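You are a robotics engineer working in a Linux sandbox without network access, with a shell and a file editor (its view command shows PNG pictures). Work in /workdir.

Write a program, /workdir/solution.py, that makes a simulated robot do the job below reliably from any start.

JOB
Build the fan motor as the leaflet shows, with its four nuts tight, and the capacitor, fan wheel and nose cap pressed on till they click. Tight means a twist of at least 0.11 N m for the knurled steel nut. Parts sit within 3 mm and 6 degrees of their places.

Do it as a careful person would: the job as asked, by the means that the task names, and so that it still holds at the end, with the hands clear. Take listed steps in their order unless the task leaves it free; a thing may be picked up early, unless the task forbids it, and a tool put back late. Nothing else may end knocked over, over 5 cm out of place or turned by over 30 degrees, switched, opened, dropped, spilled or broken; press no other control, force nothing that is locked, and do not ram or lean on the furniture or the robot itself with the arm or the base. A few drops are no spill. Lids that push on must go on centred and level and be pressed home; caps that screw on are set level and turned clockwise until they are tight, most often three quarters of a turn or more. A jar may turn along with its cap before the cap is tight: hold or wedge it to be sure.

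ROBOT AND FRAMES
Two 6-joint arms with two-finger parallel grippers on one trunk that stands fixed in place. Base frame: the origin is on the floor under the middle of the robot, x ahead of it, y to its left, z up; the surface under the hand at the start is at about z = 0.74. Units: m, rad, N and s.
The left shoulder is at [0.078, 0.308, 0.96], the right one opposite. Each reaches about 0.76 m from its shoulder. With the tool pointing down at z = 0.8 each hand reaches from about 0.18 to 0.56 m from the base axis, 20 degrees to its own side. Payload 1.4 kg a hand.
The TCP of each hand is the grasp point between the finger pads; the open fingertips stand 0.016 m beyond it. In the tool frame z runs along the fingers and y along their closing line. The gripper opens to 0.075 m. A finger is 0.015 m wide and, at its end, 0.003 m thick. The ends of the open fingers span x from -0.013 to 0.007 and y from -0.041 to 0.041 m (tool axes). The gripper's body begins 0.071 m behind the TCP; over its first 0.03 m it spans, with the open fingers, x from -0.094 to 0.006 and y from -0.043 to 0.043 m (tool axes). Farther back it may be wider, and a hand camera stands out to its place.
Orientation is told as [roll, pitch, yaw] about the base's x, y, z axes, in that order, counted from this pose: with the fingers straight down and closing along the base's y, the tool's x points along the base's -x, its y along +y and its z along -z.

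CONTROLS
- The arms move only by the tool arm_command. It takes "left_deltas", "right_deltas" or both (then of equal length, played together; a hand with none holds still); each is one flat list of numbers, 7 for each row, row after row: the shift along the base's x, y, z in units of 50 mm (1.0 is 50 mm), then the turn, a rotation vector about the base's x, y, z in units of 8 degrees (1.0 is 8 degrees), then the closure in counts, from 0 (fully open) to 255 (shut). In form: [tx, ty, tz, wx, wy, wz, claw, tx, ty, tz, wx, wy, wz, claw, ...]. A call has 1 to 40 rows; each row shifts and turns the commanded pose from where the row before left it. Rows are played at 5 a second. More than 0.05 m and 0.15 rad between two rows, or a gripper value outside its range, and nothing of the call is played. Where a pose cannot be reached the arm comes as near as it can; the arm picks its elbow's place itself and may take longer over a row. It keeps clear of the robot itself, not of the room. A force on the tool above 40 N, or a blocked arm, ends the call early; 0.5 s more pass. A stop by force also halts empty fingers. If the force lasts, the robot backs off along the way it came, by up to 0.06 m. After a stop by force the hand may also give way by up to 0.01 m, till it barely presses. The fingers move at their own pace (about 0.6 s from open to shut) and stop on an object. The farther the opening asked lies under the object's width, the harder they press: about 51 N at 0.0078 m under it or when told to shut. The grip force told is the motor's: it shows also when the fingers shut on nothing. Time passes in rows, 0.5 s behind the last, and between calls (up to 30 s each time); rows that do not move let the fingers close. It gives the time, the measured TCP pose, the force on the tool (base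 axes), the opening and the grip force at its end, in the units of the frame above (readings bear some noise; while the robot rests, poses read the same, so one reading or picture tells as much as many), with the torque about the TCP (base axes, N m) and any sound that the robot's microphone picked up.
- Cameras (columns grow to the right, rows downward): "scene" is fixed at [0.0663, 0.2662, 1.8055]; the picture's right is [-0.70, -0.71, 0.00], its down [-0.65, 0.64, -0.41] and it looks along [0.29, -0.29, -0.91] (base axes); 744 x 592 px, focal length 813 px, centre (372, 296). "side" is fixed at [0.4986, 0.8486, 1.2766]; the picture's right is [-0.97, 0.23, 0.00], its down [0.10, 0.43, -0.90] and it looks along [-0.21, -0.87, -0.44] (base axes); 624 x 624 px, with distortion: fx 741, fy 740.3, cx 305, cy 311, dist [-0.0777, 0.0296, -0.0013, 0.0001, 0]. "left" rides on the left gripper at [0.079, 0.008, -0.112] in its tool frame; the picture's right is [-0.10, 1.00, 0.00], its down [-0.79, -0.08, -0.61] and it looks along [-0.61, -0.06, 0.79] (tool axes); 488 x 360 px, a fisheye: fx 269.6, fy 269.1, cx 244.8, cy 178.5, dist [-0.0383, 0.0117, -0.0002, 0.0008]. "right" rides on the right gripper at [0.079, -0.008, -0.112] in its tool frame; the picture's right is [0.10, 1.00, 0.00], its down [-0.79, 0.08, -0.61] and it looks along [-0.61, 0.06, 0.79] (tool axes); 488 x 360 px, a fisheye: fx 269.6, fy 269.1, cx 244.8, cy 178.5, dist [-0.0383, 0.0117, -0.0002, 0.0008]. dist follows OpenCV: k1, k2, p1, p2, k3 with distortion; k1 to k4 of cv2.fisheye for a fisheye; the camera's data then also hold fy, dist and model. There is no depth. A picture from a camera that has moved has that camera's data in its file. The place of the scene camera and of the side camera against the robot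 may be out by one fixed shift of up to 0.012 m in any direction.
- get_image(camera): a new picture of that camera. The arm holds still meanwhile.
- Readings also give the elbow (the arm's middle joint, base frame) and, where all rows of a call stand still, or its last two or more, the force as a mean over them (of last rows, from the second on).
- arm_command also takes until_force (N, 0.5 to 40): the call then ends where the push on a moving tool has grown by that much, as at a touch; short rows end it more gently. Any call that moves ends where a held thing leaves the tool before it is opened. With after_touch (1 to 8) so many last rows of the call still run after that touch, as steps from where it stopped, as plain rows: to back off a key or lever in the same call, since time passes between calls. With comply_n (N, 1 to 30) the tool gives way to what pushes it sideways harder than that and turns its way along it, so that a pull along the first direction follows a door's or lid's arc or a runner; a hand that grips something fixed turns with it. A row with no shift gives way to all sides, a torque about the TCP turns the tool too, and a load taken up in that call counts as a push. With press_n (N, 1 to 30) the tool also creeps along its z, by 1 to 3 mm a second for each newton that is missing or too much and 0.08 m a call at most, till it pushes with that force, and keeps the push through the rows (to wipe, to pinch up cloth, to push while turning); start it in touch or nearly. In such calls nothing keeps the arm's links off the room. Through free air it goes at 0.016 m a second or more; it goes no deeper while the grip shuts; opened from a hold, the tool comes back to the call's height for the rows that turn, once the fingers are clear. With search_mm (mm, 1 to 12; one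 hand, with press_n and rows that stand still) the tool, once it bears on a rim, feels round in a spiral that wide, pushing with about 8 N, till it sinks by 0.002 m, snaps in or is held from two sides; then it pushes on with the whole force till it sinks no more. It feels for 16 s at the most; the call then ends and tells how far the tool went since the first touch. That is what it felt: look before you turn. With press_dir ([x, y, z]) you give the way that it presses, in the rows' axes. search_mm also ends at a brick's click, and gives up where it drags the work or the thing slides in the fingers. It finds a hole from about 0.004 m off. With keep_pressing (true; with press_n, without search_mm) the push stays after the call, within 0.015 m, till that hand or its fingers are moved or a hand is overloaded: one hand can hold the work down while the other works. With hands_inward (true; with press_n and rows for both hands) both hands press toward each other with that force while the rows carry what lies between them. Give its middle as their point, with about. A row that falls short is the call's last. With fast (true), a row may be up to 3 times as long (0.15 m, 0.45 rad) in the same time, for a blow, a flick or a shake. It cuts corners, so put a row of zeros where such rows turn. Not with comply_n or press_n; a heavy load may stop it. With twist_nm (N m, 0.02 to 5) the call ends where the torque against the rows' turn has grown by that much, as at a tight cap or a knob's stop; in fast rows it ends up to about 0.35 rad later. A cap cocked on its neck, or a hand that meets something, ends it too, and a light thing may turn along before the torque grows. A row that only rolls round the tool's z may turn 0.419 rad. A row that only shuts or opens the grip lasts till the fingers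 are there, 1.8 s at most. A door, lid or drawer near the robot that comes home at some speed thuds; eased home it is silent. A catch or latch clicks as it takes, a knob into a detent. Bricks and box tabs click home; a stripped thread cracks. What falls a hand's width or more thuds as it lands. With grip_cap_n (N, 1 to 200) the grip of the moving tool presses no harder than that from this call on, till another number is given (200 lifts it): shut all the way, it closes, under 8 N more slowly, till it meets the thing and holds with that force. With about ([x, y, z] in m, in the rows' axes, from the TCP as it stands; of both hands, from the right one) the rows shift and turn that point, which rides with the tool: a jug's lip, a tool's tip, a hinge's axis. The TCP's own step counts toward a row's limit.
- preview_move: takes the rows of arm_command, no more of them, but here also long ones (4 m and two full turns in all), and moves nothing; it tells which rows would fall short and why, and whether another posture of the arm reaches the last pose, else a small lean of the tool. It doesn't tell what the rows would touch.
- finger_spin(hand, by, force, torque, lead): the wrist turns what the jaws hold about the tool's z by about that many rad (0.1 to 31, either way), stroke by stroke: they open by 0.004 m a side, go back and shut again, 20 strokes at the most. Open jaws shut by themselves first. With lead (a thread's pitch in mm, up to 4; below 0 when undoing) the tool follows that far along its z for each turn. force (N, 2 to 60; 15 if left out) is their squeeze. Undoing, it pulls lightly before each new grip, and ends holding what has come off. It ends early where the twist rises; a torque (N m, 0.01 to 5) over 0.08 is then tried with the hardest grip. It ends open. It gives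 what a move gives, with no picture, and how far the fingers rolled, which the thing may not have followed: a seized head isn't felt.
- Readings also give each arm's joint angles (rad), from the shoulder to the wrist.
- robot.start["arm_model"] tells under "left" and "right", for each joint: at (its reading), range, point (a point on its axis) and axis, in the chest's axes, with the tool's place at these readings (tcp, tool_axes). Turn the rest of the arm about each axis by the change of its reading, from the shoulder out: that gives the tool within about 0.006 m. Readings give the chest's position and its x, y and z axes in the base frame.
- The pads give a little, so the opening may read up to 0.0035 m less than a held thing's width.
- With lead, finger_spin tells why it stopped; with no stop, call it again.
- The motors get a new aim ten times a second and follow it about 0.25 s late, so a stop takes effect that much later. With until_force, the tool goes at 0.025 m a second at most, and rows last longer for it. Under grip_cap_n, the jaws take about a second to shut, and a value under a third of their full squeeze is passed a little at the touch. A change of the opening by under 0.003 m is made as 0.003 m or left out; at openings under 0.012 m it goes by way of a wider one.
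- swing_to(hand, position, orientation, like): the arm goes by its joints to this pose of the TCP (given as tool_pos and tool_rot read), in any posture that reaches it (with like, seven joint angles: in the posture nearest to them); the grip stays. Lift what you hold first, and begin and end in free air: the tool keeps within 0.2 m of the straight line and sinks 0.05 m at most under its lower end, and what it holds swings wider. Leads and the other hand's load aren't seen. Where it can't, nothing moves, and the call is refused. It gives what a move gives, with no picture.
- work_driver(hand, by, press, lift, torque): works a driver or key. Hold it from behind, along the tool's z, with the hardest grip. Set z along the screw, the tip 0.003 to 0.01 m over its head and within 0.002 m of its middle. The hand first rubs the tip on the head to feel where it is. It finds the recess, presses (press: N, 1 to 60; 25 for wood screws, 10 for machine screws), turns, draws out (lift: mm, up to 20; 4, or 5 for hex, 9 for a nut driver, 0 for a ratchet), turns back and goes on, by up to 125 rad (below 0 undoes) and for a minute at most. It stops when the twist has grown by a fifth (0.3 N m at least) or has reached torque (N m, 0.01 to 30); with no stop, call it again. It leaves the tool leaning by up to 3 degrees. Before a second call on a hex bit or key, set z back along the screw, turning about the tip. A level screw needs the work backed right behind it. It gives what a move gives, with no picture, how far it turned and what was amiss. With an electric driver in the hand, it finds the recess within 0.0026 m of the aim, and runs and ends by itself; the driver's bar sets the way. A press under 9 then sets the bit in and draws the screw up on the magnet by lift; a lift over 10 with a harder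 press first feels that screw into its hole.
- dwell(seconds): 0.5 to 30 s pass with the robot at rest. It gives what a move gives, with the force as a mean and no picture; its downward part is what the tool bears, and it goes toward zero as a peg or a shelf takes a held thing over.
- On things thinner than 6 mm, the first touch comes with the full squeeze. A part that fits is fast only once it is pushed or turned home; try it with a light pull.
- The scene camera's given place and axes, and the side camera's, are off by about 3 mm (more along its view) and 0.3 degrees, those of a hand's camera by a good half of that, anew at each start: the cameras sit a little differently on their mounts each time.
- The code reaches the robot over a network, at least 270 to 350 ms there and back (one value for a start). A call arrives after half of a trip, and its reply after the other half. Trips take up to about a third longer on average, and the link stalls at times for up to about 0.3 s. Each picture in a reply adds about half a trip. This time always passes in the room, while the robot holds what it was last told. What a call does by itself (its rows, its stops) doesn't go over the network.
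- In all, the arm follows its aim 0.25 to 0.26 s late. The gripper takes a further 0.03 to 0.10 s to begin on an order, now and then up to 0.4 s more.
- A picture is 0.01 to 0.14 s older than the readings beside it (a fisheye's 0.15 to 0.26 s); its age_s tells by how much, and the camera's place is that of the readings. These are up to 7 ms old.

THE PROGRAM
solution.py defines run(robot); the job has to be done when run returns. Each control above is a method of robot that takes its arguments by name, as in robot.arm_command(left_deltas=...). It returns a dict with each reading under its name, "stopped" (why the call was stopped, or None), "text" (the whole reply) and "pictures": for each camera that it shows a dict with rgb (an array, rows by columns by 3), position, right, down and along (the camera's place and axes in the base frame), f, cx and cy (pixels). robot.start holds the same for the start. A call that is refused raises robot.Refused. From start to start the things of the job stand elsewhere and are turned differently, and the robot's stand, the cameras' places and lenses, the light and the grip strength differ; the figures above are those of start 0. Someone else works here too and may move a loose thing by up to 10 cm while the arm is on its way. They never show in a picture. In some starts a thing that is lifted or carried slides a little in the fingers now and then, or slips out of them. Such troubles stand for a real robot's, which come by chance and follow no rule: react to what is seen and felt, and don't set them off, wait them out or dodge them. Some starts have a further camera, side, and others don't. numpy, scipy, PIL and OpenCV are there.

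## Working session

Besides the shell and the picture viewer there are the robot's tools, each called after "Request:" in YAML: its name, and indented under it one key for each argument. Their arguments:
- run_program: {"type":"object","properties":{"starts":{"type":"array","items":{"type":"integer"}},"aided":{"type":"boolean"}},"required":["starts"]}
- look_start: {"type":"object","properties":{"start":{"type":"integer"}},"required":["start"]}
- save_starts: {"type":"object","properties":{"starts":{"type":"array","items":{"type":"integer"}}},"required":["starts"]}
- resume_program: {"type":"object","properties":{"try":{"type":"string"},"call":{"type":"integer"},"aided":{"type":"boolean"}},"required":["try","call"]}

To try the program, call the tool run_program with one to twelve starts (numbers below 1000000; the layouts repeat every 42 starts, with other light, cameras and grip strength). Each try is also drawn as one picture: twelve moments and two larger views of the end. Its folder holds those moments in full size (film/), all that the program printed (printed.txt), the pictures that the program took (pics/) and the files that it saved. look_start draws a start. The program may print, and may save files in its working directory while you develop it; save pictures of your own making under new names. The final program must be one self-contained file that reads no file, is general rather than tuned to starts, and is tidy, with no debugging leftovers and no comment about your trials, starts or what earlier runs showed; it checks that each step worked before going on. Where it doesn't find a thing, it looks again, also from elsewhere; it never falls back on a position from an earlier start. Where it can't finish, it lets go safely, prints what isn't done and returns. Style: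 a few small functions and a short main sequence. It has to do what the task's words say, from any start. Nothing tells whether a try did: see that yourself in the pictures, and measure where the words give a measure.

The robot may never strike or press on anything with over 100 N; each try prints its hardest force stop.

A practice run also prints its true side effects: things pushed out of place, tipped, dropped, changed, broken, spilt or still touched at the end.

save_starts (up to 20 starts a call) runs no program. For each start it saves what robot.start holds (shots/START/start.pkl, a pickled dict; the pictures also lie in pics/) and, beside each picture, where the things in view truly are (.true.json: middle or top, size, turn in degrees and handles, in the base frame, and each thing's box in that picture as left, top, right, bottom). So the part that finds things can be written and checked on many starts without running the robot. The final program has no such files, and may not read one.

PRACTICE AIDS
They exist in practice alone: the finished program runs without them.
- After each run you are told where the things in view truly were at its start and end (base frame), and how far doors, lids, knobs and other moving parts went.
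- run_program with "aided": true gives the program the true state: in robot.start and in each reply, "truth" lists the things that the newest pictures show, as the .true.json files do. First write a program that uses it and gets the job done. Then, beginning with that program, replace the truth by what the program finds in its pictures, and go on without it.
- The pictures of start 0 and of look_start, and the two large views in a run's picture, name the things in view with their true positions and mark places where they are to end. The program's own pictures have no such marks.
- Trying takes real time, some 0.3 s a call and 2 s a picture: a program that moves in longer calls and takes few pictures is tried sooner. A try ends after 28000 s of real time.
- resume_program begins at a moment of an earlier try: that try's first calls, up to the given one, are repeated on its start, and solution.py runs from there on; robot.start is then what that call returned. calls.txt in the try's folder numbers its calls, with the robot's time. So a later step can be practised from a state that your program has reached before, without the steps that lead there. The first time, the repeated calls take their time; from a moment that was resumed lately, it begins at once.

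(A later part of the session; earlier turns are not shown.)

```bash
                        cost += self.crowded(place, width, TO_FREE) / len(turns)
                if cost < best.cost and k not in taking:
                    taking[k] = (crowding(itself, swept_hand(width + TO_TAKE, width + TO_TAKE), picks[k], (0, 0.015))
                                 + self.crowded(picks[k], width, TO_TAKE))
                if cost + taking.get(k, 0) < best.cost:
                    best = Move(cost + taking[k], arm, width, inv(picks[k]) @ pose, goals[g], way)
        return best

    def to_seat(self, pose, **limits):
        """The best move of an upright part to its seat."""
        return self.best(pose, self.seats, np.zeros(len(self.seats)), "seat", **limits) if pose[2, 2] > 0.8 else Move()

    @functools.cached_property
    def meetings(self):
        """For each giving arm: the poses in which the other hand can take the part, their costs, and that hand."""
        found = []
        for giver, taker in itertools.permutations(self.cell.arms):
            last = self.to_seat(self.seats[0], arms=[taker])
            tools = np.vstack([hand_poses(carry(taker.footing, point), np.arange(-12, 12) * 15 * DEG, [0, 0.2, 0.4])
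                               for point in MEETING])
            for hold in spun(last.hold, min(self.kind.turns, 12)) if last.arm else []:
                waiting = moved(inv(hold), hand(last.width + TO_TAKE) + [(CAMERA, np.eye(4))])
                costs = 2 * strain(taker, tools) + last.cost
                found.append((giver, (tools @ hold)[costs < last.cost + 6], costs[costs < last.cost + 6], waiting))
        return found

    def to_hand(self, pose):
        """The best move of a lying part to where the other hand can take it upright."""
        return cheapest(self.best(pose, goals, costs, "hand", [giver], waiting) for giver, goals, costs, waiting in self.meetings)

    def free_spots(self):
        """A few places on the mat, far apart, with room to set the part down."""
        spots = np.mgrid[-0.15:0.08:0.02, -0.3:0.3:0.02, 0:1].reshape(3, -1).T
        points = self.world.points[(self.world.points[:, 2] > 0) & (self.world.points[:, 2] < 0.15)]
        room = cdist(spots[:, :2], points[:, :2]).min(1) - self.kind.radius
        chosen = []
        while room.max() > 0.015 and len(chosen) < 7:
            chosen.append(spots[np.argmax(np.minimum(room, 0.05) - 0.05 * np.abs(spots[:, 1]) - (room <= 0.015))])
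            room[np.linalg.norm(spots - chosen[-1], axis=1) < 0.075] = 0
        return chosen

    def stages(self, tilt, ways):
        """Poses in which to let go of the part so that it comes to rest with a tilt; with the costs from there on."""
        kind, goals, extras = self.kind, [], []
        slips = {0: 0, 20: 3, -20: 3} if kind.stands and 90 in kind.tilts else {0: 0}
        for spot in self.free_spots():
            cost = None
            for yaw in range(0, 360, 45 if tilt else 15):
                if cost is None or tilt or kind.turns < ROUND:
                    cost = cheapest(way(resting(kind, spot, tilt, yaw)) for way in ways).cost + 5
                goals += [resting(kind, spot, tilt + slip, yaw) for slip in slips]
                extras += [cost + extra for extra in slips.values()]
        return np.array(goals).reshape(-1, 4, 4), np.array(extras)

    def next_move(self):
        """The move to the seat; or, where that is awkward, to a place from which it is easier."""
        kind, pose = self.kind, self.part.pose
        ways = [lambda start: self.to_seat(start) if kind.stands or start[2, 2] > 0.8 else self.to_hand(start)]
        move = ways[0](pose)
        for tilt in [0] * kind.stands + [90] * (90 in kind.tilts):
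            if move.cost < 5 + 10 * len(ways):
                break
            goals, extras = self.stages(tilt, ways)
            ways.append(functools.partial(self.best, goals=goals, extras=extras, way="mat"))
            move = cheapest([move, ways[-1](pose)])
        if move.arm is None:
            raise Trouble("no hand can take the %s to its place" % kind.name)
        return move


def widest_arc(cell, nut):
    """The arm and its tool poses, in clockwise order, for the widest stroke round a nut at its seat."""
    width = NUT.grips[0][0]
    tools = grasps(NUT, cell.motor @ nut.seat)[0].reshape(ROUND, -1, 4, 4)[::-1, 7:]
    world, fingers = Obstacles(cell.room(cell.arms[0], but=nut)), swept_hand(width - MM, width + TO_FREE + MM)
    strains = np.array([strain(arm, tools) for arm in cell.arms])
    for k in np.argwhere(np.isfinite(strains).any(0)):
        gap = world.gaps_to(fingers, tools[tuple(k)]).min()
        strains[(..., *k)] += np.inf if gap < 1.5 * MM else 4 * np.exp(-gap / (2 * MM))
    arcs = [(strains[a, steps % ROUND, lean].max() + 40 / count, a, lean, steps % ROUND)
            for a, first, lean in np.argwhere(np.isfinite(strains)) for count in range(2, 11)
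            for steps in [np.arange(first, first + count + 1)]]
    cost, a, lean, steps = min(arcs, key=lambda arc: arc[0], default=(np.inf,) * 4)
    if cost == np.inf:
        raise Trouble("no hand has room to turn a nut")
    return cell.arms[a], tools[steps, lean]


EOF
sed -i 's/^import itertools$/import functools\nimport itertools/' src/a_head.py
cat > src/i_work.py <<'EOF'
# ---------------------------------------------------------------- taking and setting down

def refit(cell, view, part, doubt):
    """Corrects the pose of a part; tells how well it fits the view."""
    fit = Fit([view], [part.body], doubt, part.middle, cell.bodies(but=part))
    log('  refit',part.kind.name,'q %.2f n %d'%(fit.quality,fit.count),six(fit.step))
    if fit.quality > 0.3:
        part.pose = fit.motion @ part.pose
    log_shot(cell,view,part,'%.2f'%fit.quality)
    return fit.quality


def slack(arm, slide):
    """The doubt about a part that may have slid in the fingers by so many mm."""
    axes = np.kron(np.eye(2), arm.tool[:3, :3])
    own = np.diag(np.square([slide * MM, 0.2 * MM, slide * MM, 0.3 * DEG, 3 * slide * DEG, 0.3 * DEG]))
    return axes @ own @ axes.T + spread(0, slide, 0, 2 * slide)


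def centred(kind, hold, move):
    """The pose in the hand into which the shutting fingers force a part."""
    _, height, axis = next(grip for grip in kind.grips if grip[0] == move.width)
    across = unit(hold[1, :3] * (1, 1, 0)) if axis is None else move.hold[1, :3]
    place = carry(hold, Z * height)
    return twist(np.r_[-Y * place[1], np.cross(hold[:3, :3] @ across, Y)], place) @ hold


def holds(arm):
    """Whether the part is still between the fingers."""
    return arm.part and arm.opening > min(width for width, _, _ in arm.part.kind.grips) - 4.5 * MM


def take(cell, part, move):
    """Shuts a hand on a part that rests or that the other hand holds out."""
    arm, kind, giver = move.arm, part.kind, cell.other(move.arm)
    top, tilt = carry(part.pose, kind.corners)[:, 2].max(), 1.5 if kind in (CAPACITOR, FAN) or giver.part else 0.2
    grasp = part.pose @ inv(move.hold)
    arm.grip(move.width + TO_TAKE)
    cell.travel(arm, raised(grasp, max(0.03, top + 0.03 - grasp[2, 3])))
    for height, doubt in (0.012, 2), (0, 1):
        if refit(cell, cell.look(arm), part, spread(doubt, doubt if giver.part else 0.2, tilt, 2 * doubt)) < 0.25:
            raise Trouble("the %s is not where it was" % kind.name)
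        arm.settle(raised(part.pose @ inv(move.hold), height), 1.2 * MM)
    hold = centred(kind, inv(arm.tool) @ part.pose, move)
    arm.grip(move.width - MM if kind is FELT else 0)
    log('  gap %.1f force %.1f'%(arm.opening*1000,arm.feel('grip_force')))
    if not -4.5 * MM < arm.opening - move.width < 3 * MM or arm.feel("grip_force") < 1.5:
        raise Trouble("the fingers missed the %s" % kind.name)
    arm.part, arm.hold, arm.clicked = part, hold, False
    if giver.part:
        giver.part = None
        giver.grip(giver.opening + TO_TAKE)
        giver.go(giver.tool @ frame(-0.09 * Z))
    view, part.pose = cell.look(arm), arm.tool @ hold
    refit(cell, view, part, slack(arm, 0.6))
    arm.hold = inv(arm.tool) @ part.pose
    log('  hold off plan',six(gap_between(arm.hold,move.hold)))


def pick(cell, part, move):
    """Takes a part up."""
    arm, part.home = move.arm, part.pose
    take(cell, part, move)
    part.home, low = part.pose, arm.tool
    arm.go(raised(low, 0.014))
    if arm.tool[2, 3] < low[2, 3] + 0.003:
        raise Trouble("the %s does not come up" % part.kind.name)
    arm.go(raised(low, 0.035))
    watch(cell, arm)


def hand_over(cell, planner, move):
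    """Holds the part out and takes it with the other hand. Gives that hand's move."""
    giver, part = move.arm, move.arm.part
    cell.travel(giver, holding(giver, move.goal))
    watch(cell, giver)
    beside = moved(inv(giver.hold), hand(giver.opening) + [(CAMERA, np.eye(4))])
    move = planner.to_seat(part.pose, arms=[cell.other(giver)], beside=beside)
    log_move(part,move)
    if move.arm is None:
        raise Trouble("the other hand cannot take the %s" % part.kind.name)
    take(cell, part, move)
    part.home = frame(planner.free_spots()[0]) @ frame(turn=rotvec(part.pose))
    return move


def watch(cell, arm):
    """Looks where the hand and the motor are, and whether the part has slid in the fingers."""
    part, view = arm.part, cell.look(arm)
    if not holds(arm):
        raise Trouble("the %s slipped from the fingers" % part.kind.name)
    if size(arm.tool[:2, 3]) < 0.1:
        cell.find_motor(view)
    part.pose = arm.tool @ arm.hold
    firm, slid = (Fit([view], [part.body], slack(arm, slide), part.middle, cell.bodies(but=part), 100) for slide in (0.15, 2))
    log('  watch firm %.2f n %d'%(firm.quality,firm.count),six(firm.step),'slid %.2f'%slid.quality,six(slid.step))
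    fit = slid if slid.quality > 1.3 * firm.quality + 0.05 else firm
    if fit.quality > 0.3:
        part.pose = fit.motion @ part.pose
        arm.hold = inv(arm.tool) @ part.pose
    log_shot(cell,view,part,'%.2f %.2f'%(firm.quality,slid.quality))


def holding(arm, pose, height=0.0):
    """The tool pose that holds the part so high above a pose."""
    return raised(pose @ inv(arm.hold), height)


def height_over(arm, pose):
    return (arm.tool @ arm.hold - pose)[2, 3]


def let_go(arm):
    """Opens the fingers a little and draws the hand up."""
    if holds(arm):
        arm.part.pose = arm.tool @ arm.hold
    arm.rest()
    arm.grip(arm.opening + TO_FREE + MM)
    arm.part = None
    arm.go(raised(arm.tool, 0.03))


def set_down(cell, arm, pose):
    """Sets the held part down in a free place."""
    cell.travel(arm, holding(arm, pose, 0.03))
    watch(cell, arm)
    arm.settle(holding(arm, pose, 0.008), 2 * MM)
    arm.go(holding(arm, pose, -MM), speed=0.02)
    let_go(arm)


# ---------------------------------------------------------------- putting parts in

NUDGES = np.array([(0, 0), (0, 0), (0.9, 0), (-0.9, 0), (0, 0.8), (0, -0.8), (1.8, 0), (-1.8, 0)]) * MM


def rub(arm, goal):
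    """Circles round a tool pose, so that the part finds its hole."""
    circle = np.arange(9) * np.pi / 4
    arm.go(*[frame((0.003 * np.cos(a), 0.003 * np.sin(a), 0)) @ goal for a in circle], goal)


def sink(arm, pose, height):
    """Lowers the held part to a height above a pose; tells whether it got there."""
    goal = holding(arm, pose, height)
    arm.go(goal, speed=0.015)
    log('  sink to %.1f'%(height*1000),six(gap_between(arm.tool@arm.hold,pose)),arm.feel('force'))
    if height_over(arm, pose) > height + 0.003:
        rub(arm, goal)
        log('  rubbed     ',six(gap_between(arm.tool@arm.hold,pose)),arm.feel('force'))
    lack = height_over(arm, pose) - height
    arm.learn(raised(goal, lack), 0.3)
    return lack < 0.003


def hover(cell, arm, seat, height, nudge):
    """Holds the part at a height over its seat, nudged along and across the line of sight. Gives the pose aimed at."""
    for _ in range(2):
        watch(cell, arm)
        across = unit(arm.tool[:3, 1] * (1, 1, 0))
        pose = frame(nudge @ [np.cross(across, Z), across]) @ cell.motor @ seat
        arm.settle(holding(arm, pose, height), 0.8 * MM, 2)
    log('  hover',nudge*1000,six(gap_between(arm.tool@arm.hold,pose)))
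    return pose


def press(arm, pose):
    """Pushes the held part down towards a pose; tells whether it clicks."""
    for depth in np.arange(0.002, 0.036, 0.002):
        if arm.clicked or arm.feel("force")[2] > (32 if arm.part.kind is FAN else 22) or height_over(arm, pose) < -0.006:
            break
        arm.go(holding(arm, pose, -depth))
        log('  press %.0f'%(depth*1000),six(gap_between(arm.tool@arm.hold,pose)),arm.feel('force'),arm.clicked)
    return arm.clicked


def lower(cell, arm, seat):
    """Lowers the held part into its seat in short steps. Where it catches, lifts it a little and tries again."""
    kind = arm.part.kind
    level = kind.depth
    for nudge in NUDGES:
        pose, sunk = hover(cell, arm, seat, level + 0.003, nudge), True
        height = min(level, height_over(arm, pose))
        while sunk and height > kind.drop:
            height = max(min(height + 0.001, height_over(arm, pose)) - 0.006, kind.drop)
            sunk = sink(arm, pose, height)
        if kind.clicks and height_over(arm, pose) < 0.008 and press(arm, pose):
            return
        if sunk and not kind.clicks:
            watch(cell, arm)
            if height_over(arm, pose) < kind.drop + 0.004:
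                return
        level = max(height_over(arm, pose) + 0.5 * MM, 0.006 * kind.clicks)
        arm.go(raised(arm.tool, 0.01))
    raise Trouble("the %s does not go in" % kind.name)


def start_nut(cell, arm, seat):
    """Sets the held nut on its stud and turns it into the thread."""
    for nudge in NUDGES:
        pose = hover(cell, arm, seat, NUT.depth + 0.002, nudge)
        arm.go(holding(arm, pose, MM), speed=0.015)
        log('  nut down',six(gap_between(arm.tool@arm.hold,pose)),arm.feel('force'))
        rub(arm, holding(arm, pose, MM))
        watch(cell, arm)
        miss = gap_between(arm.part.pose, cell.motor @ seat)
        log('  nut rubbed',six(miss),arm.feel('force'))
        if size(miss[:2]) < 1.5 * MM and miss[2] < NUT.depth - 0.3 * MM:
            return arm.go(*[holding(arm, pose @ frame(turn=-Z * turn), MM) for turn in (0.4, 0.8)])
        arm.go(raised(arm.tool, 0.01))
    raise Trouble("a nut does not go on its stud")


def check_seat(cell, arm, part):
    """Makes sure that a part is in its seat; gives how far above it."""
    view, part.pose = cell.look(arm), cell.motor @ part.seat
    cell.find_motor(view)
    lift = 0.0025 * (part.kind is NUT)
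    fit = Fit([view], [(part.kind.solids, raised(part.pose, lift))], spread(0.3, 2, 1, 1), part.middle, cell.bodies(but=part))
    log('  seated q %.2f n %d'%(fit.quality,fit.count),six(fit.step))
    log_shot(cell,view,part,'seat %.2f'%fit.quality,fit.motion@raised(part.pose,lift))
    return lift + fit.step[2]


def insert(cell, arm, goal):
    """Puts the held part into the motor."""
    part, kind = arm.part, arm.part.kind
    seat = raised(inv(cell.motor) @ goal, -kind.drop)
    cell.travel(arm, holding(arm, cell.motor @ seat, max(kind.depth + 0.012, 0.075 - seat[2, 3])))
    if height_over(arm, seat) > kind.depth + 0.02:
        watch(cell, arm)
        arm.go(holding(arm, cell.motor @ seat, kind.depth + 0.012), speed=0.04)
    (start_nut if kind is NUT else lower)(cell, arm, seat)
    part.seat = seat
    let_go(arm)
    check_seat(cell, arm, part)


def tighten(cell, nut):
    """Turns a nut down in strokes till it takes well over the torque that counts as tight."""
    arm, arc = widest_arc(cell, nut)
    width, lift, idle = NUT.grips[0][0], 0.0045, []
    log('  arc',len(arc),tool_txt(arm,arc[0]),tool_txt(arm,arc[-1]))
    arm.grip(width + TO_FREE + MM)
    cell.travel(arm, raised(arc[0], 0.03))
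    cell.look(arm)
    arm.settle(raised(arc[0], 0.018), MM)
    for stroke in range(int(9 * ROUND / (len(arc) - 1))):
        if stroke % 3 == 0:
            lift = check_seat(cell, arm, nut)
            arm.settle(raised(arc[0], lift), MM, 2)
        tools = raised(arc, lift - MM)
        arm.grip(0)
        if arm.opening < width - 4.5 * MM:
            nut.seat = None
            raise Trouble("a nut came off its stud")
        arm.go(tools[1])
        twist_now = arm.feel("moment")[2]
        tight = lift < 1.5 * MM and len(idle) > 2 and twist_now > np.median(idle) + 0.14
        idle.append(twist_now)
        arm.go(*tools[2:3 if tight else None])
        log('  stroke',stroke,'lift %.2f'%(lift*1000),'Mz',twist_now,arm.feel('moment')[2],six(gap_between(arm.tool,tools[2 if tight else -1]))[:3],arm.feel('force'),'gap %.1f'%(arm.opening*1000),arm.reply.get('heard',''))
        if tight:
            return let_go(arm)
        arm.grip(width + TO_FREE + MM)
        arm.go(*raised(arc[-2::-1], lift))
    raise Trouble("a nut does not get tight")


# ---------------------------------------------------------------- the job

def clear_hands(cell):
    """After a mishap: puts what a hand holds back where it came from, and frees the hands."""
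    for arm in cell.arms:
        arm.rest()
        if holds(arm) and arm.part.seat is None:
            arm.go(raised(arm.tool, 0.02 + arm.part.kind.depth * (size(arm.tool[:2, 3]) < 0.07)), speed=0.03)
            set_down(cell, arm, arm.part.home)
        elif arm.part or arm.feel("grip_force") > 1.5:
            let_go(arm)


def advance(cell, kind, seat):
    """Moves a part of this kind into its seat, or to a place from which that is easier."""
    part = cell.find(kind)
    planner = Planner(cell, part, seat)
    move = planner.next_move()
    log_move(part,move)
    pick(cell, part, move)
    if move.way == "hand":
        move = hand_over(cell, planner, move)
    (insert if move.way == "seat" else set_down)(cell, move.arm, move.goal)


def install(cell, kind, seat):
    """Gets a part into its seat, by as many moves and tries as that takes."""
    troubled = False
    for _ in range(12):
        try:
            if troubled:
                clear_hands(cell)
            troubled = False
            for part in cell.parts:
                if part.kind is kind and part.seat is not None and size((part.seat - seat)[:3, 3]) < MM:
                    return tighten(cell, part) if kind is NUT else None
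            advance(cell, kind, seat)
        except Trouble as trouble:
            print("trying again:", trouble)
            log_trouble(cell,trouble)
            troubled = True
    raise Trouble("the %s could not be put in" % kind.name)


def run(robot):
    cell = Cell(robot)
    steps = [(kind, seat) for kind in STEPS for seat in kind.seats]
    try:
        cell.find_bench()
        while steps:
            install(cell, *steps[0])
            steps.pop(0)
    except Trouble as trouble:
        print("stopped:", trouble, "- not done:", ", ".join(kind.name for kind, _ in steps))
        with suppress(Trouble):
            clear_hands(cell)
    for arm in cell.arms:
        with suppress(Trouble):
            cell.park(arm)
EOF
python3 - <<'EOF'
s=open('/workdir/devrun.py').read()
s=s.replace("def log_move(part,m,direct): log('MOVE','direct' if direct else 'stage',","def log_move(part,m):\n    direct=m.way=='seat'\n    if m.arm: log('MOVE',m.way,")
s=s.replace("parts=[(p.kind.name,p.pose,p.seat) for p in cell.parts]","parts=[(p.kind.name,p.pose,p.seat,p.home) for p in cell.parts]")
s=s.replace("for n,pose,seat in st['parts']: p=Part(KINDS[n],pose); p.seat=seat;","for n,pose,seat,*home in st['parts']: p=Part(KINDS[n],pose); p.seat=seat; p.home=home[0] if home else None;")
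open('/workdir/devrun.py','w').write(s)
EOF
cat > t30.py <<'EOF'
# offline planner test on true layouts:  t30.py layouts [kinds]
exec(open('dev.py').read())
class R: start=None; Refused=Exception
def fake(s):
    cell=load(R,'runs/027_start0/ck_survey28.pkl'); d=bench_of(s)-bench_of(0)
    for a in cell.arms: a.stand=frame(-d)@a.stand
    nose=[p for p in cell.parts if p.kind is NOSE]; cell.parts=nose
    for t in truth(s):
        k=[k for n,k in NAMES.items() if n in t['name']][0]; p=np.array(t['centre'])-bench_of(s); tilt,yaw=t['tilt'],t['yaw']
        cell.parts.append(Part(k,true_pose(k,p,tilt,yaw,t)))
    return cell
def true_pose(k,p,tilt,yaw,t):
    R_=frame(turn=Z*(yaw+90)*DEG)@frame(turn=X*tilt*DEG)
    if tilt>30: R_=frame(turn=Z*(yaw+LIE.get(k,0))*DEG)@frame(turn=X*tilt*DEG)
    lo,hi=k.corners[:,2].min(),k.corners[:,2].max()
    pose=frame(p)@R_@frame(-Z*(lo+hi)/2)
    if k in (FELT,PLATE): return STANDS[k]
    return pose
LIE={CAPACITOR:-90}
if __name__=='__main__':
  only=sys.argv[2].split(',') if len(sys.argv)>2 else None
  for s in eval(sys.argv[1]):
    cell=fake(s); print('=== layout',s,bench_of(s).round(3)); log=print
    for kind in STEPS:
      for seat in kind.seats:
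        part=[p for p in cell.loose() if p.kind is kind][0]
        if not only or any(o in kind.name for o in only):
          for k in range(4):
            t=time.time(); P=Planner(cell,part,seat)
            try: m=P.next_move()
            except Trouble as e: print('TROUBLE',e,pose_txt(part),'%.1fs'%(time.time()-t)); break
            print('%4.1fs '%(time.time()-t),end=''); log_move(part,m)
            part.pose=m.goal
            if m.way=='mat':
                tl=np.arccos(np.clip(m.goal[2,2],-1,1))/DEG
                if tl<30: part.pose=frame(m.goal[:3,3]*(1,1,0))@(frame(turn=rotvec(m.goal)) if tl<1 else np.eye(4))
                elif abs(tl-90)>1: part.pose=resting(kind,part.middle*(1,1,0),90,np.arctan2(m.goal[1,0],m.goal[0,0])/DEG)
            if m.way=='hand':
                m=P.to_seat(part.pose,arms=[cell.other(m.arm)],beside=moved(inv(m.hold),hand(m.width)+[(CAMERA,np.eye(4))])); print('      ',end=''); log_move(part,m)
            if m.way=='seat' or m.arm is None: break
        part.seat=seat
        if kind is NUT and not only:
            t=time.time(); arm,arc=widest_arc(cell,part); print('  arc',len(arc),tool_txt(arm,arc[0]),tool_txt(arm,arc[-1]),'%.1fs'%(time.time()-t))
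EOF
python3 t30.py "[0,3]" | cut -c1-250; python3 -c "
from truth import *
print([t for t in truth(0) if 'capac' in t['name']]); print([t for t in truth(6) if 'capac' in t['name']])"
```

```text
=== layout 0 [ 0.439 -0.01   0.751]
 2.1s MOVE seat 3.6 bronze bush at [-49.0, 123.0, 10.0] tilt 0 yaw 76 left head -28 lean 19 q [-0.5, 0.5, 0.5, 0.2, -0.0, -0.0] -> left head -45 lean 19 q [-0.7, 0.8, -0.1, 0.5, -0.1, 0.1] 
TROUBLE no hand can take the capacitor to its place capacitor at [-174.0, 10.0, 7.0] tilt 90 yaw 100 21.7s
 3.8s MOVE seat 11.1 felt ring at [-10.0, 140.0, 11.0] tilt 0 yaw 0 left head -135 lean -25 q [-0.7, 0.7, 0.3, 0.5, 0.4, 1.6] -> left head 44 lean -25 q [-0.5, 1.2, -0.7, 1.2, -0.5, -1.2] 
 0.8s MOVE seat 1.7 core at [22.0, 229.0, 18.0] tilt 0 yaw -71 left head 19 lean 20 q [-0.2, 0.6, 0.3, 0.3, 0.1, -0.5] -> left head -90 lean 20 q [-0.7, 0.8, -0.2, 0.7, -0.3, 0.9] 
 0.8s MOVE seat 1.5 rotor at [-171.0, 60.0, 34.0] tilt 0 yaw 88 left head -62 lean 19 q [-0.9, 0.1, 0.6, 0.4, -0.1, 0.2] -> left head -45 lean 19 q [-0.7, 0.7, -0.2, 0.7, -0.1, 0.1] 
 4.7s MOVE seat 7.8 red collar at [95.0, 75.0, 6.0] tilt 0 yaw -51 left head -22 lean 19 q [-0.5, 1.0, -0.3, 0.5, -0.0, -0.1] -> left head 0 lean 19 q [-0.7, 0.8, -0.2, 0.7, 0.2, -0.7] 
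 1.0s MOVE seat 3.6 sleeve at [-63.0, 297.0, 9.0] tilt 0 yaw -93 left head -3 lean 14 q [-0.0, 0.3, 0.7, 0.2, -0.0, 0.0] -> left head -45 lean 14 q [-0.7, 1.0, -0.6, 0.9, -0.1, 0.1] 
 2.4s MOVE seat 3.7 sleeve at [-51.0, 198.0, 9.0] tilt 0 yaw -149 left head -14 lean 25 q [-0.3, 0.3, 0.8, -0.0, 0.0, -0.1] -> left head -45 lean 25 q [-0.7, 0.5, 0.2, 0.4, -0.1, 0.1] 
 2.5s MOVE seat 4.8 sleeve at [89.0, 230.0, 9.0] tilt 0 yaw -19 left head -94 lean -20 q [-0.4, 1.1, -0.5, 1.0, 0.3, 1.2] -> left head 59 lean -20 q [-0.4, 1.0, -0.5, 1.1, -0.4, -1.5] 
 3.7s MOVE seat 3.9 sleeve at [-94.0, -104.0, 9.0] tilt 0 yaw 94 right head 34 lean 25 q [0.6, 0.3, 0.8, -0.0, -0.0, -0.0] -> right head 45 lean 25 q [0.6, 0.5, 0.2, 0.4, 0.0, -0.1] 
 1.8s MOVE seat 2.4 bearing plate at [60.0, -170.0, 12.0] tilt 0 yaw 0 right head 29 lean 20 q [0.3, 0.7, 0.1, 0.4, 0.1, -0.3] -> right head 29 lean 20 q [0.7, 0.7, -0.2, 0.6, -0.1, 0.1] 
 4.8s MOVE seat 4.0 nut at [0.0, -153.0, 8.0] tilt 0 yaw -90 right head 0 lean 25 q [0.4, 0.5, 0.5, 0.1, -0.2, 0.3] -> right head 74 lean 25 q [0.6, 0.7, -0.1, 0.6, 0.3, -0.7] 
  arc 10 right head 59 lean 10 q [0.6, 0.9, -0.5, 1.0, 0.0, -0.4] right head -75 lean 10 q [0.6, 0.9, -0.5, 1.2, -0.2, 1.9] 1.4s
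 4.1s MOVE seat 4.1 nut at [-101.0, -182.0, 8.0] tilt 0 yaw -63 right head 27 lean 25 q [0.4, 0.2, 1.0, -0.1, 0.0, -0.1] -> right head 30 lean 25 q [0.8, 0.6, -0.0, 0.5, -0.1, 0.2] 
  arc 11 left head 29 lean 25 q [-0.7, 0.7, -0.1, 0.8, 0.4, -1.3] left head -120 lean 25 q [-0.6, 0.7, -0.2, 1.0, -0.5, 1.5] 1.5s
 2.1s MOVE seat 3.6 nut at [-100.0, -267.0, 8.0] tilt 0 yaw -77 right head 12 lean 20 q [0.1, 0.2, 1.0, 0.0, 0.0, -0.2] -> right head 74 lean 20 q [0.7, 0.9, -0.5, 0.9, 0.2, -0.6] 
  arc 11 right head 105 lean 10 q [0.7, 1.1, -0.9, 1.3, 0.1, -1.1] right head -45 lean 10 q [0.7, 1.1, -0.9, 1.3, -0.2, 1.4] 1.4s
 4.8s MOVE seat 3.8 nut at [-94.0, -313.0, 8.0] tilt 0 yaw -148 right head 1 lean 25 q [-0.1, 0.2, 1.0, -0.1, 0.0, -0.1] -> right head 45 lean 24 q [0.6, 0.5, 0.2, 0.4, 0.0, -0.1] 
  arc 11 right head 119 lean 25 q [0.6, 0.7, -0.2, 1.0, 0.4, -1.5] right head -30 lean 25 q [0.7, 0.6, -0.1, 0.8, -0.4, 1.2] 1.7s
 1.0s MOVE seat 1.5 fan wheel at [16.0, -322.0, 19.0] tilt 4 yaw 171 right head -9 lean 20 q [-0.0, 0.5, 0.4, 0.3, -0.2, 0.1] -> right head 59 lean 19 q [0.7, 0.7, -0.3, 0.8, 0.1, -0.4] 
 6.9s MOVE seat 3.1 nose cap at [-136.0, -393.0, 13.0] tilt 0 yaw 0 right head -45 lean 20 q [-0.4, 0.2, 1.0, 0.0, -0.2, 0.4] -> right head 44 lean 19 q [0.7, 0.6, -0.3, 0.8, 0.0, -0.1] 
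=== layout 3 [ 0.539 -0.01   0.751]
 0.6s MOVE seat 11.8 bronze bush at [94.0, 35.0, 10.0] tilt 0 yaw 157 left head -23 lean 35 q [-0.5, 1.2, -0.8, 0.5, -0.0, -0.1] -> left head -60 lean 35 q [-0.5, 0.9, -0.3, 0.3, -0.3, 0.4] 
 0.7s MOVE hand 12.0 capacitor at [-118.0, -160.0, 7.0] tilt 90 yaw -83 right head 7 lean 19 q [0.4, 0.5, 0.5, 0.2, -0.1, 0.2] -> right head -60 lean -70 q [0.4, 0.8, 0.1, 1.2, 1.1, 1.2] capacitor at [-216.0, 6.0, 145.0] tilt 12 yaw -150
      MOVE seat 9.1 capacitor at [-216.0, 6.0, 145.0] tilt 12 yaw -150 left head 29 lean 25 q [-1.0, 0.5, -0.1, 1.1, 0.4, -1.5] -> left head 0 lean 37 q [-0.8, 1.1, -0.8, 0.6, 0.4, -0.7] 
 1.1s MOVE seat 13.1 felt ring at [-10.0, 140.0, 11.0] tilt 0 yaw 0 left head 0 lean 40 q [-0.4, 0.7, 0.3, -0.1, 0.2, -0.3] -> left head -45 lean 40 q [-0.5, 0.8, -0.1, 0.0, -0.2, 0.2] 
 0.2s MOVE seat 6.2 core at [52.0, 274.0, 18.0] tilt 0 yaw -22 left head 68 lean 35 q [-0.2, 1.1, -0.5, 0.9, 0.6, -1.3] -> left head -90 lean 35 q [-0.5, 1.1, -0.7, 0.8, -0.6, 1.0] 
 0.1s MOVE seat 1.9 rotor at [-30.0, 213.0, 34.0] tilt 0 yaw -28 left head -12 lean 29 q [-0.2, 0.5, 0.3, 0.3, -0.0, -0.0] -> left head -30 lean 29 q [-0.6, 0.9, -0.5, 0.6, -0.0, -0.1] 
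 1.3s MOVE seat 8.9 red collar at [17.0, 80.0, 6.0] tilt 0 yaw 59 left head -45 lean 29 q [-0.4, 0.9, -0.2, 0.3, -0.2, 0.3] -> left head -15 lean 29 q [-0.6, 0.9, -0.5, 0.6, 0.1, -0.3] 
 0.3s MOVE seat 12.8 sleeve at [-153.0, 384.0, 9.0] tilt 0 yaw -83 left head 21 lean 45 q [0.2, 0.2, 1.2, -0.7, 0.1, -0.2] -> left head 14 lean 45 q [-0.7, 1.1, -0.7, 0.6, 0.6, -0.9] 
 1.0s MOVE seat 3.6 sleeve at [-98.0, 232.0, 9.0] tilt 0 yaw 77 left head -13 lean 25 q [-0.2, 0.4, 0.6, 0.0, -0.0, 0.0] -> left head -45 lean 25 q [-0.5, 0.8, -0.4, 0.6, -0.1, 0.2] 
 0.8s MOVE seat 6.0 sleeve at [-151.0, 69.0, 9.0] tilt 0 yaw -159 left head -39 lean 29 q [-0.6, 0.5, 0.6, -0.1, -0.1, 0.0] -> left head -60 lean 29 q [-0.5, 1.0, -0.6, 0.7, -0.3, 0.5] 
 1.5s MOVE seat 3.9 sleeve at [-121.0, 3.0, 9.0] tilt 0 yaw -157 right head 52 lean 25 q [0.7, 0.7, 0.2, 0.2, 0.1, -0.2] -> right head 44 lean 25 q [0.5, 0.8, -0.3, 0.6, 0.1, -0.3] 
 0.4s MOVE seat 3.3 bearing plate at [60.0, -170.0, 12.0] tilt 0 yaw 0 right head 15 lean 29 q [0.2, 0.9, -0.2, 0.3, -0.0, -0.0] -> right head 15 lean 29 q [0.6, 0.9, -0.4, 0.6, -0.2, 0.3] 
 1.2s MOVE seat 5.1 nut at [-182.0, 20.0, 8.0] tilt 0 yaw -171 right head 68 lean 25 q [0.8, 0.6, 0.3, 0.2, 0.1, -0.4] -> right head 59 lean 25 q [0.5, 1.0, -0.8, 0.9, 0.2, -0.6] 
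  arc 6 right head 90 lean 35 q [0.4, 1.1, -0.9, 1.1, 0.5, -1.1] right head 14 lean 35 q [0.5, 0.8, -0.3, 0.4, -0.2, 0.2] 0.5s
 0.9s MOVE seat 4.0 nut at [-50.0, -221.0, 8.0] tilt 0 yaw -25 right head 19 lean 24 q [0.2, 0.6, 0.4, 0.1, 0.0, -0.2] -> right head 45 lean 24 q [0.6, 1.0, -0.6, 0.8, 0.0, -0.2] 
  arc 10 left head 29 lean 29 q [-0.6, 1.0, -0.6, 1.0, 0.4, -1.1] left head -105 lean 29 q [-0.5, 1.1, -0.8, 1.2, -0.5, 1.3] 0.6s
 6.2s MOVE mat 11.8 nut at [-124.0, -330.0, 8.0] tilt 0 yaw -175 right head -10 lean 20 q [-0.1, 0.4, 0.6, 0.1, -0.1, 0.0] -> right head 29 lean 19 q [0.4, 0.4, 0.6, 0.1, 0.0, -0.1] nut at [-150.0, -160.0, 8.0] tilt 0 yaw -135
 0.6s MOVE seat 4.5 nut at [-150.0, -160.0, 8.0] tilt 0 yaw -135 left head -45 lean 24 q [-1.0, 1.1, -0.6, 0.6, 0.0, -0.2] -> left head -14 lean 24 q [-0.5, 1.0, -0.8, 0.8, 0.1, -0.3] 
  arc 6 left head -15 lean 35 q [-0.5, 0.8, -0.3, 0.4, 0.1, -0.3] left head -90 lean 35 q [-0.4, 1.1, -0.9, 1.1, -0.6, 1.1] 0.3s
 2.2s MOVE seat 4.7 nut at [-55.0, -429.0, -3.0] tilt 0 yaw 0 right head 15 lean 25 q [-0.4, 0.7, 0.2, 0.2, 0.2, -0.6] -> right head 45 lean 25 q [0.5, 0.8, -0.3, 0.6, 0.1, -0.3] 
  arc 11 right head 105 lean 25 q [0.5, 1.1, -0.9, 1.2, 0.4, -1.4] right head -45 lean 25 q [0.6, 1.1, -0.9, 1.2, -0.5, 1.3] 0.7s
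 0.1s MOVE seat 2.3 fan wheel at [10.0, -317.0, 19.0] tilt 0 yaw 0 right head 15 lean 29 q [-0.1, 0.7, 0.1, 0.2, 0.1, -0.3] -> right head 15 lean 29 q [0.6, 0.8, -0.6, 0.7, -0.2, 0.3] 
 1.4s MOVE seat 4.1 nose cap at [-136.0, -393.0, 13.0] tilt 0 yaw 0 right head -45 lean 30 q [-0.2, 0.4, 0.8, -0.1, -0.3, 0.5] -> right head 44 lean 29 q [0.5, 0.8, -0.6, 0.8, 0.1, -0.2] 
[{'name': 'black run capacitor', 'centre': [0.262, -0.001, 0.758], 'size': [0.015, 0.037, 0.033], 'yaw': -169.0, 'tilt': 90, 'foot_top_z': [0.751, 0.766], 'box': [-1, 108, 15, 130]}]
[{'name': 'black run capacitor', 'centre': [0.237, -0.14, 0.756], 'size': [0.015, 0.037, 0.033], 'yaw': 180.0, 'tilt': 113, 'foot_top_z': [0.74, 0.772], 'box': [89, 45, 124, 80]}]
```

```bash
cd /workdir && ls && wc -l src/*.py
```

```text
ba.py
ba0.pkl
ba0.py
ba1.pkl
ba_after.pkl
ba_before.pkl
ba_parts.pkl
build.py
cal0.py
calib.pkl
dev.py
devdraw.py
devrun.py
edge0.py
exp1.py
exp2.py
geo0.py
lib0.py
models.py
mont.py
o1.txt
o2.txt
old
pics
poses6.pkl
runs
shots
solution.py
src
start0
t1.py
t10.py
t11.py
t12.py
t13.py
t14.py
t15.py
t16.py
t17.py
t18.py
t19.py
t2.py
t20.py
t21.py
t22.py
t23.py
t24.py
t25.py
t26.py
t27.py
t28.py
t29.py
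t3.py
t30.py
t4.py
t5.py
t6.py
t7.py
t8.py
t9.py
truth.py
v
x1.py
x2.py
x3.py
x4.py
x5.py
x6.py
x7.py
x_survey.py
xa.py
xb.py
xc.py
   76 src/a_head.py
   81 src/b_shape.py
  138 src/c_vision.py
  139 src/d_parts.py
   44 src/e_chain.py
   93 src/e_find.py
  161 src/f_arm.py
  162 src/g_cell.py
  180 src/h_plan.py
  328 src/i_work.py
 1402 total
```

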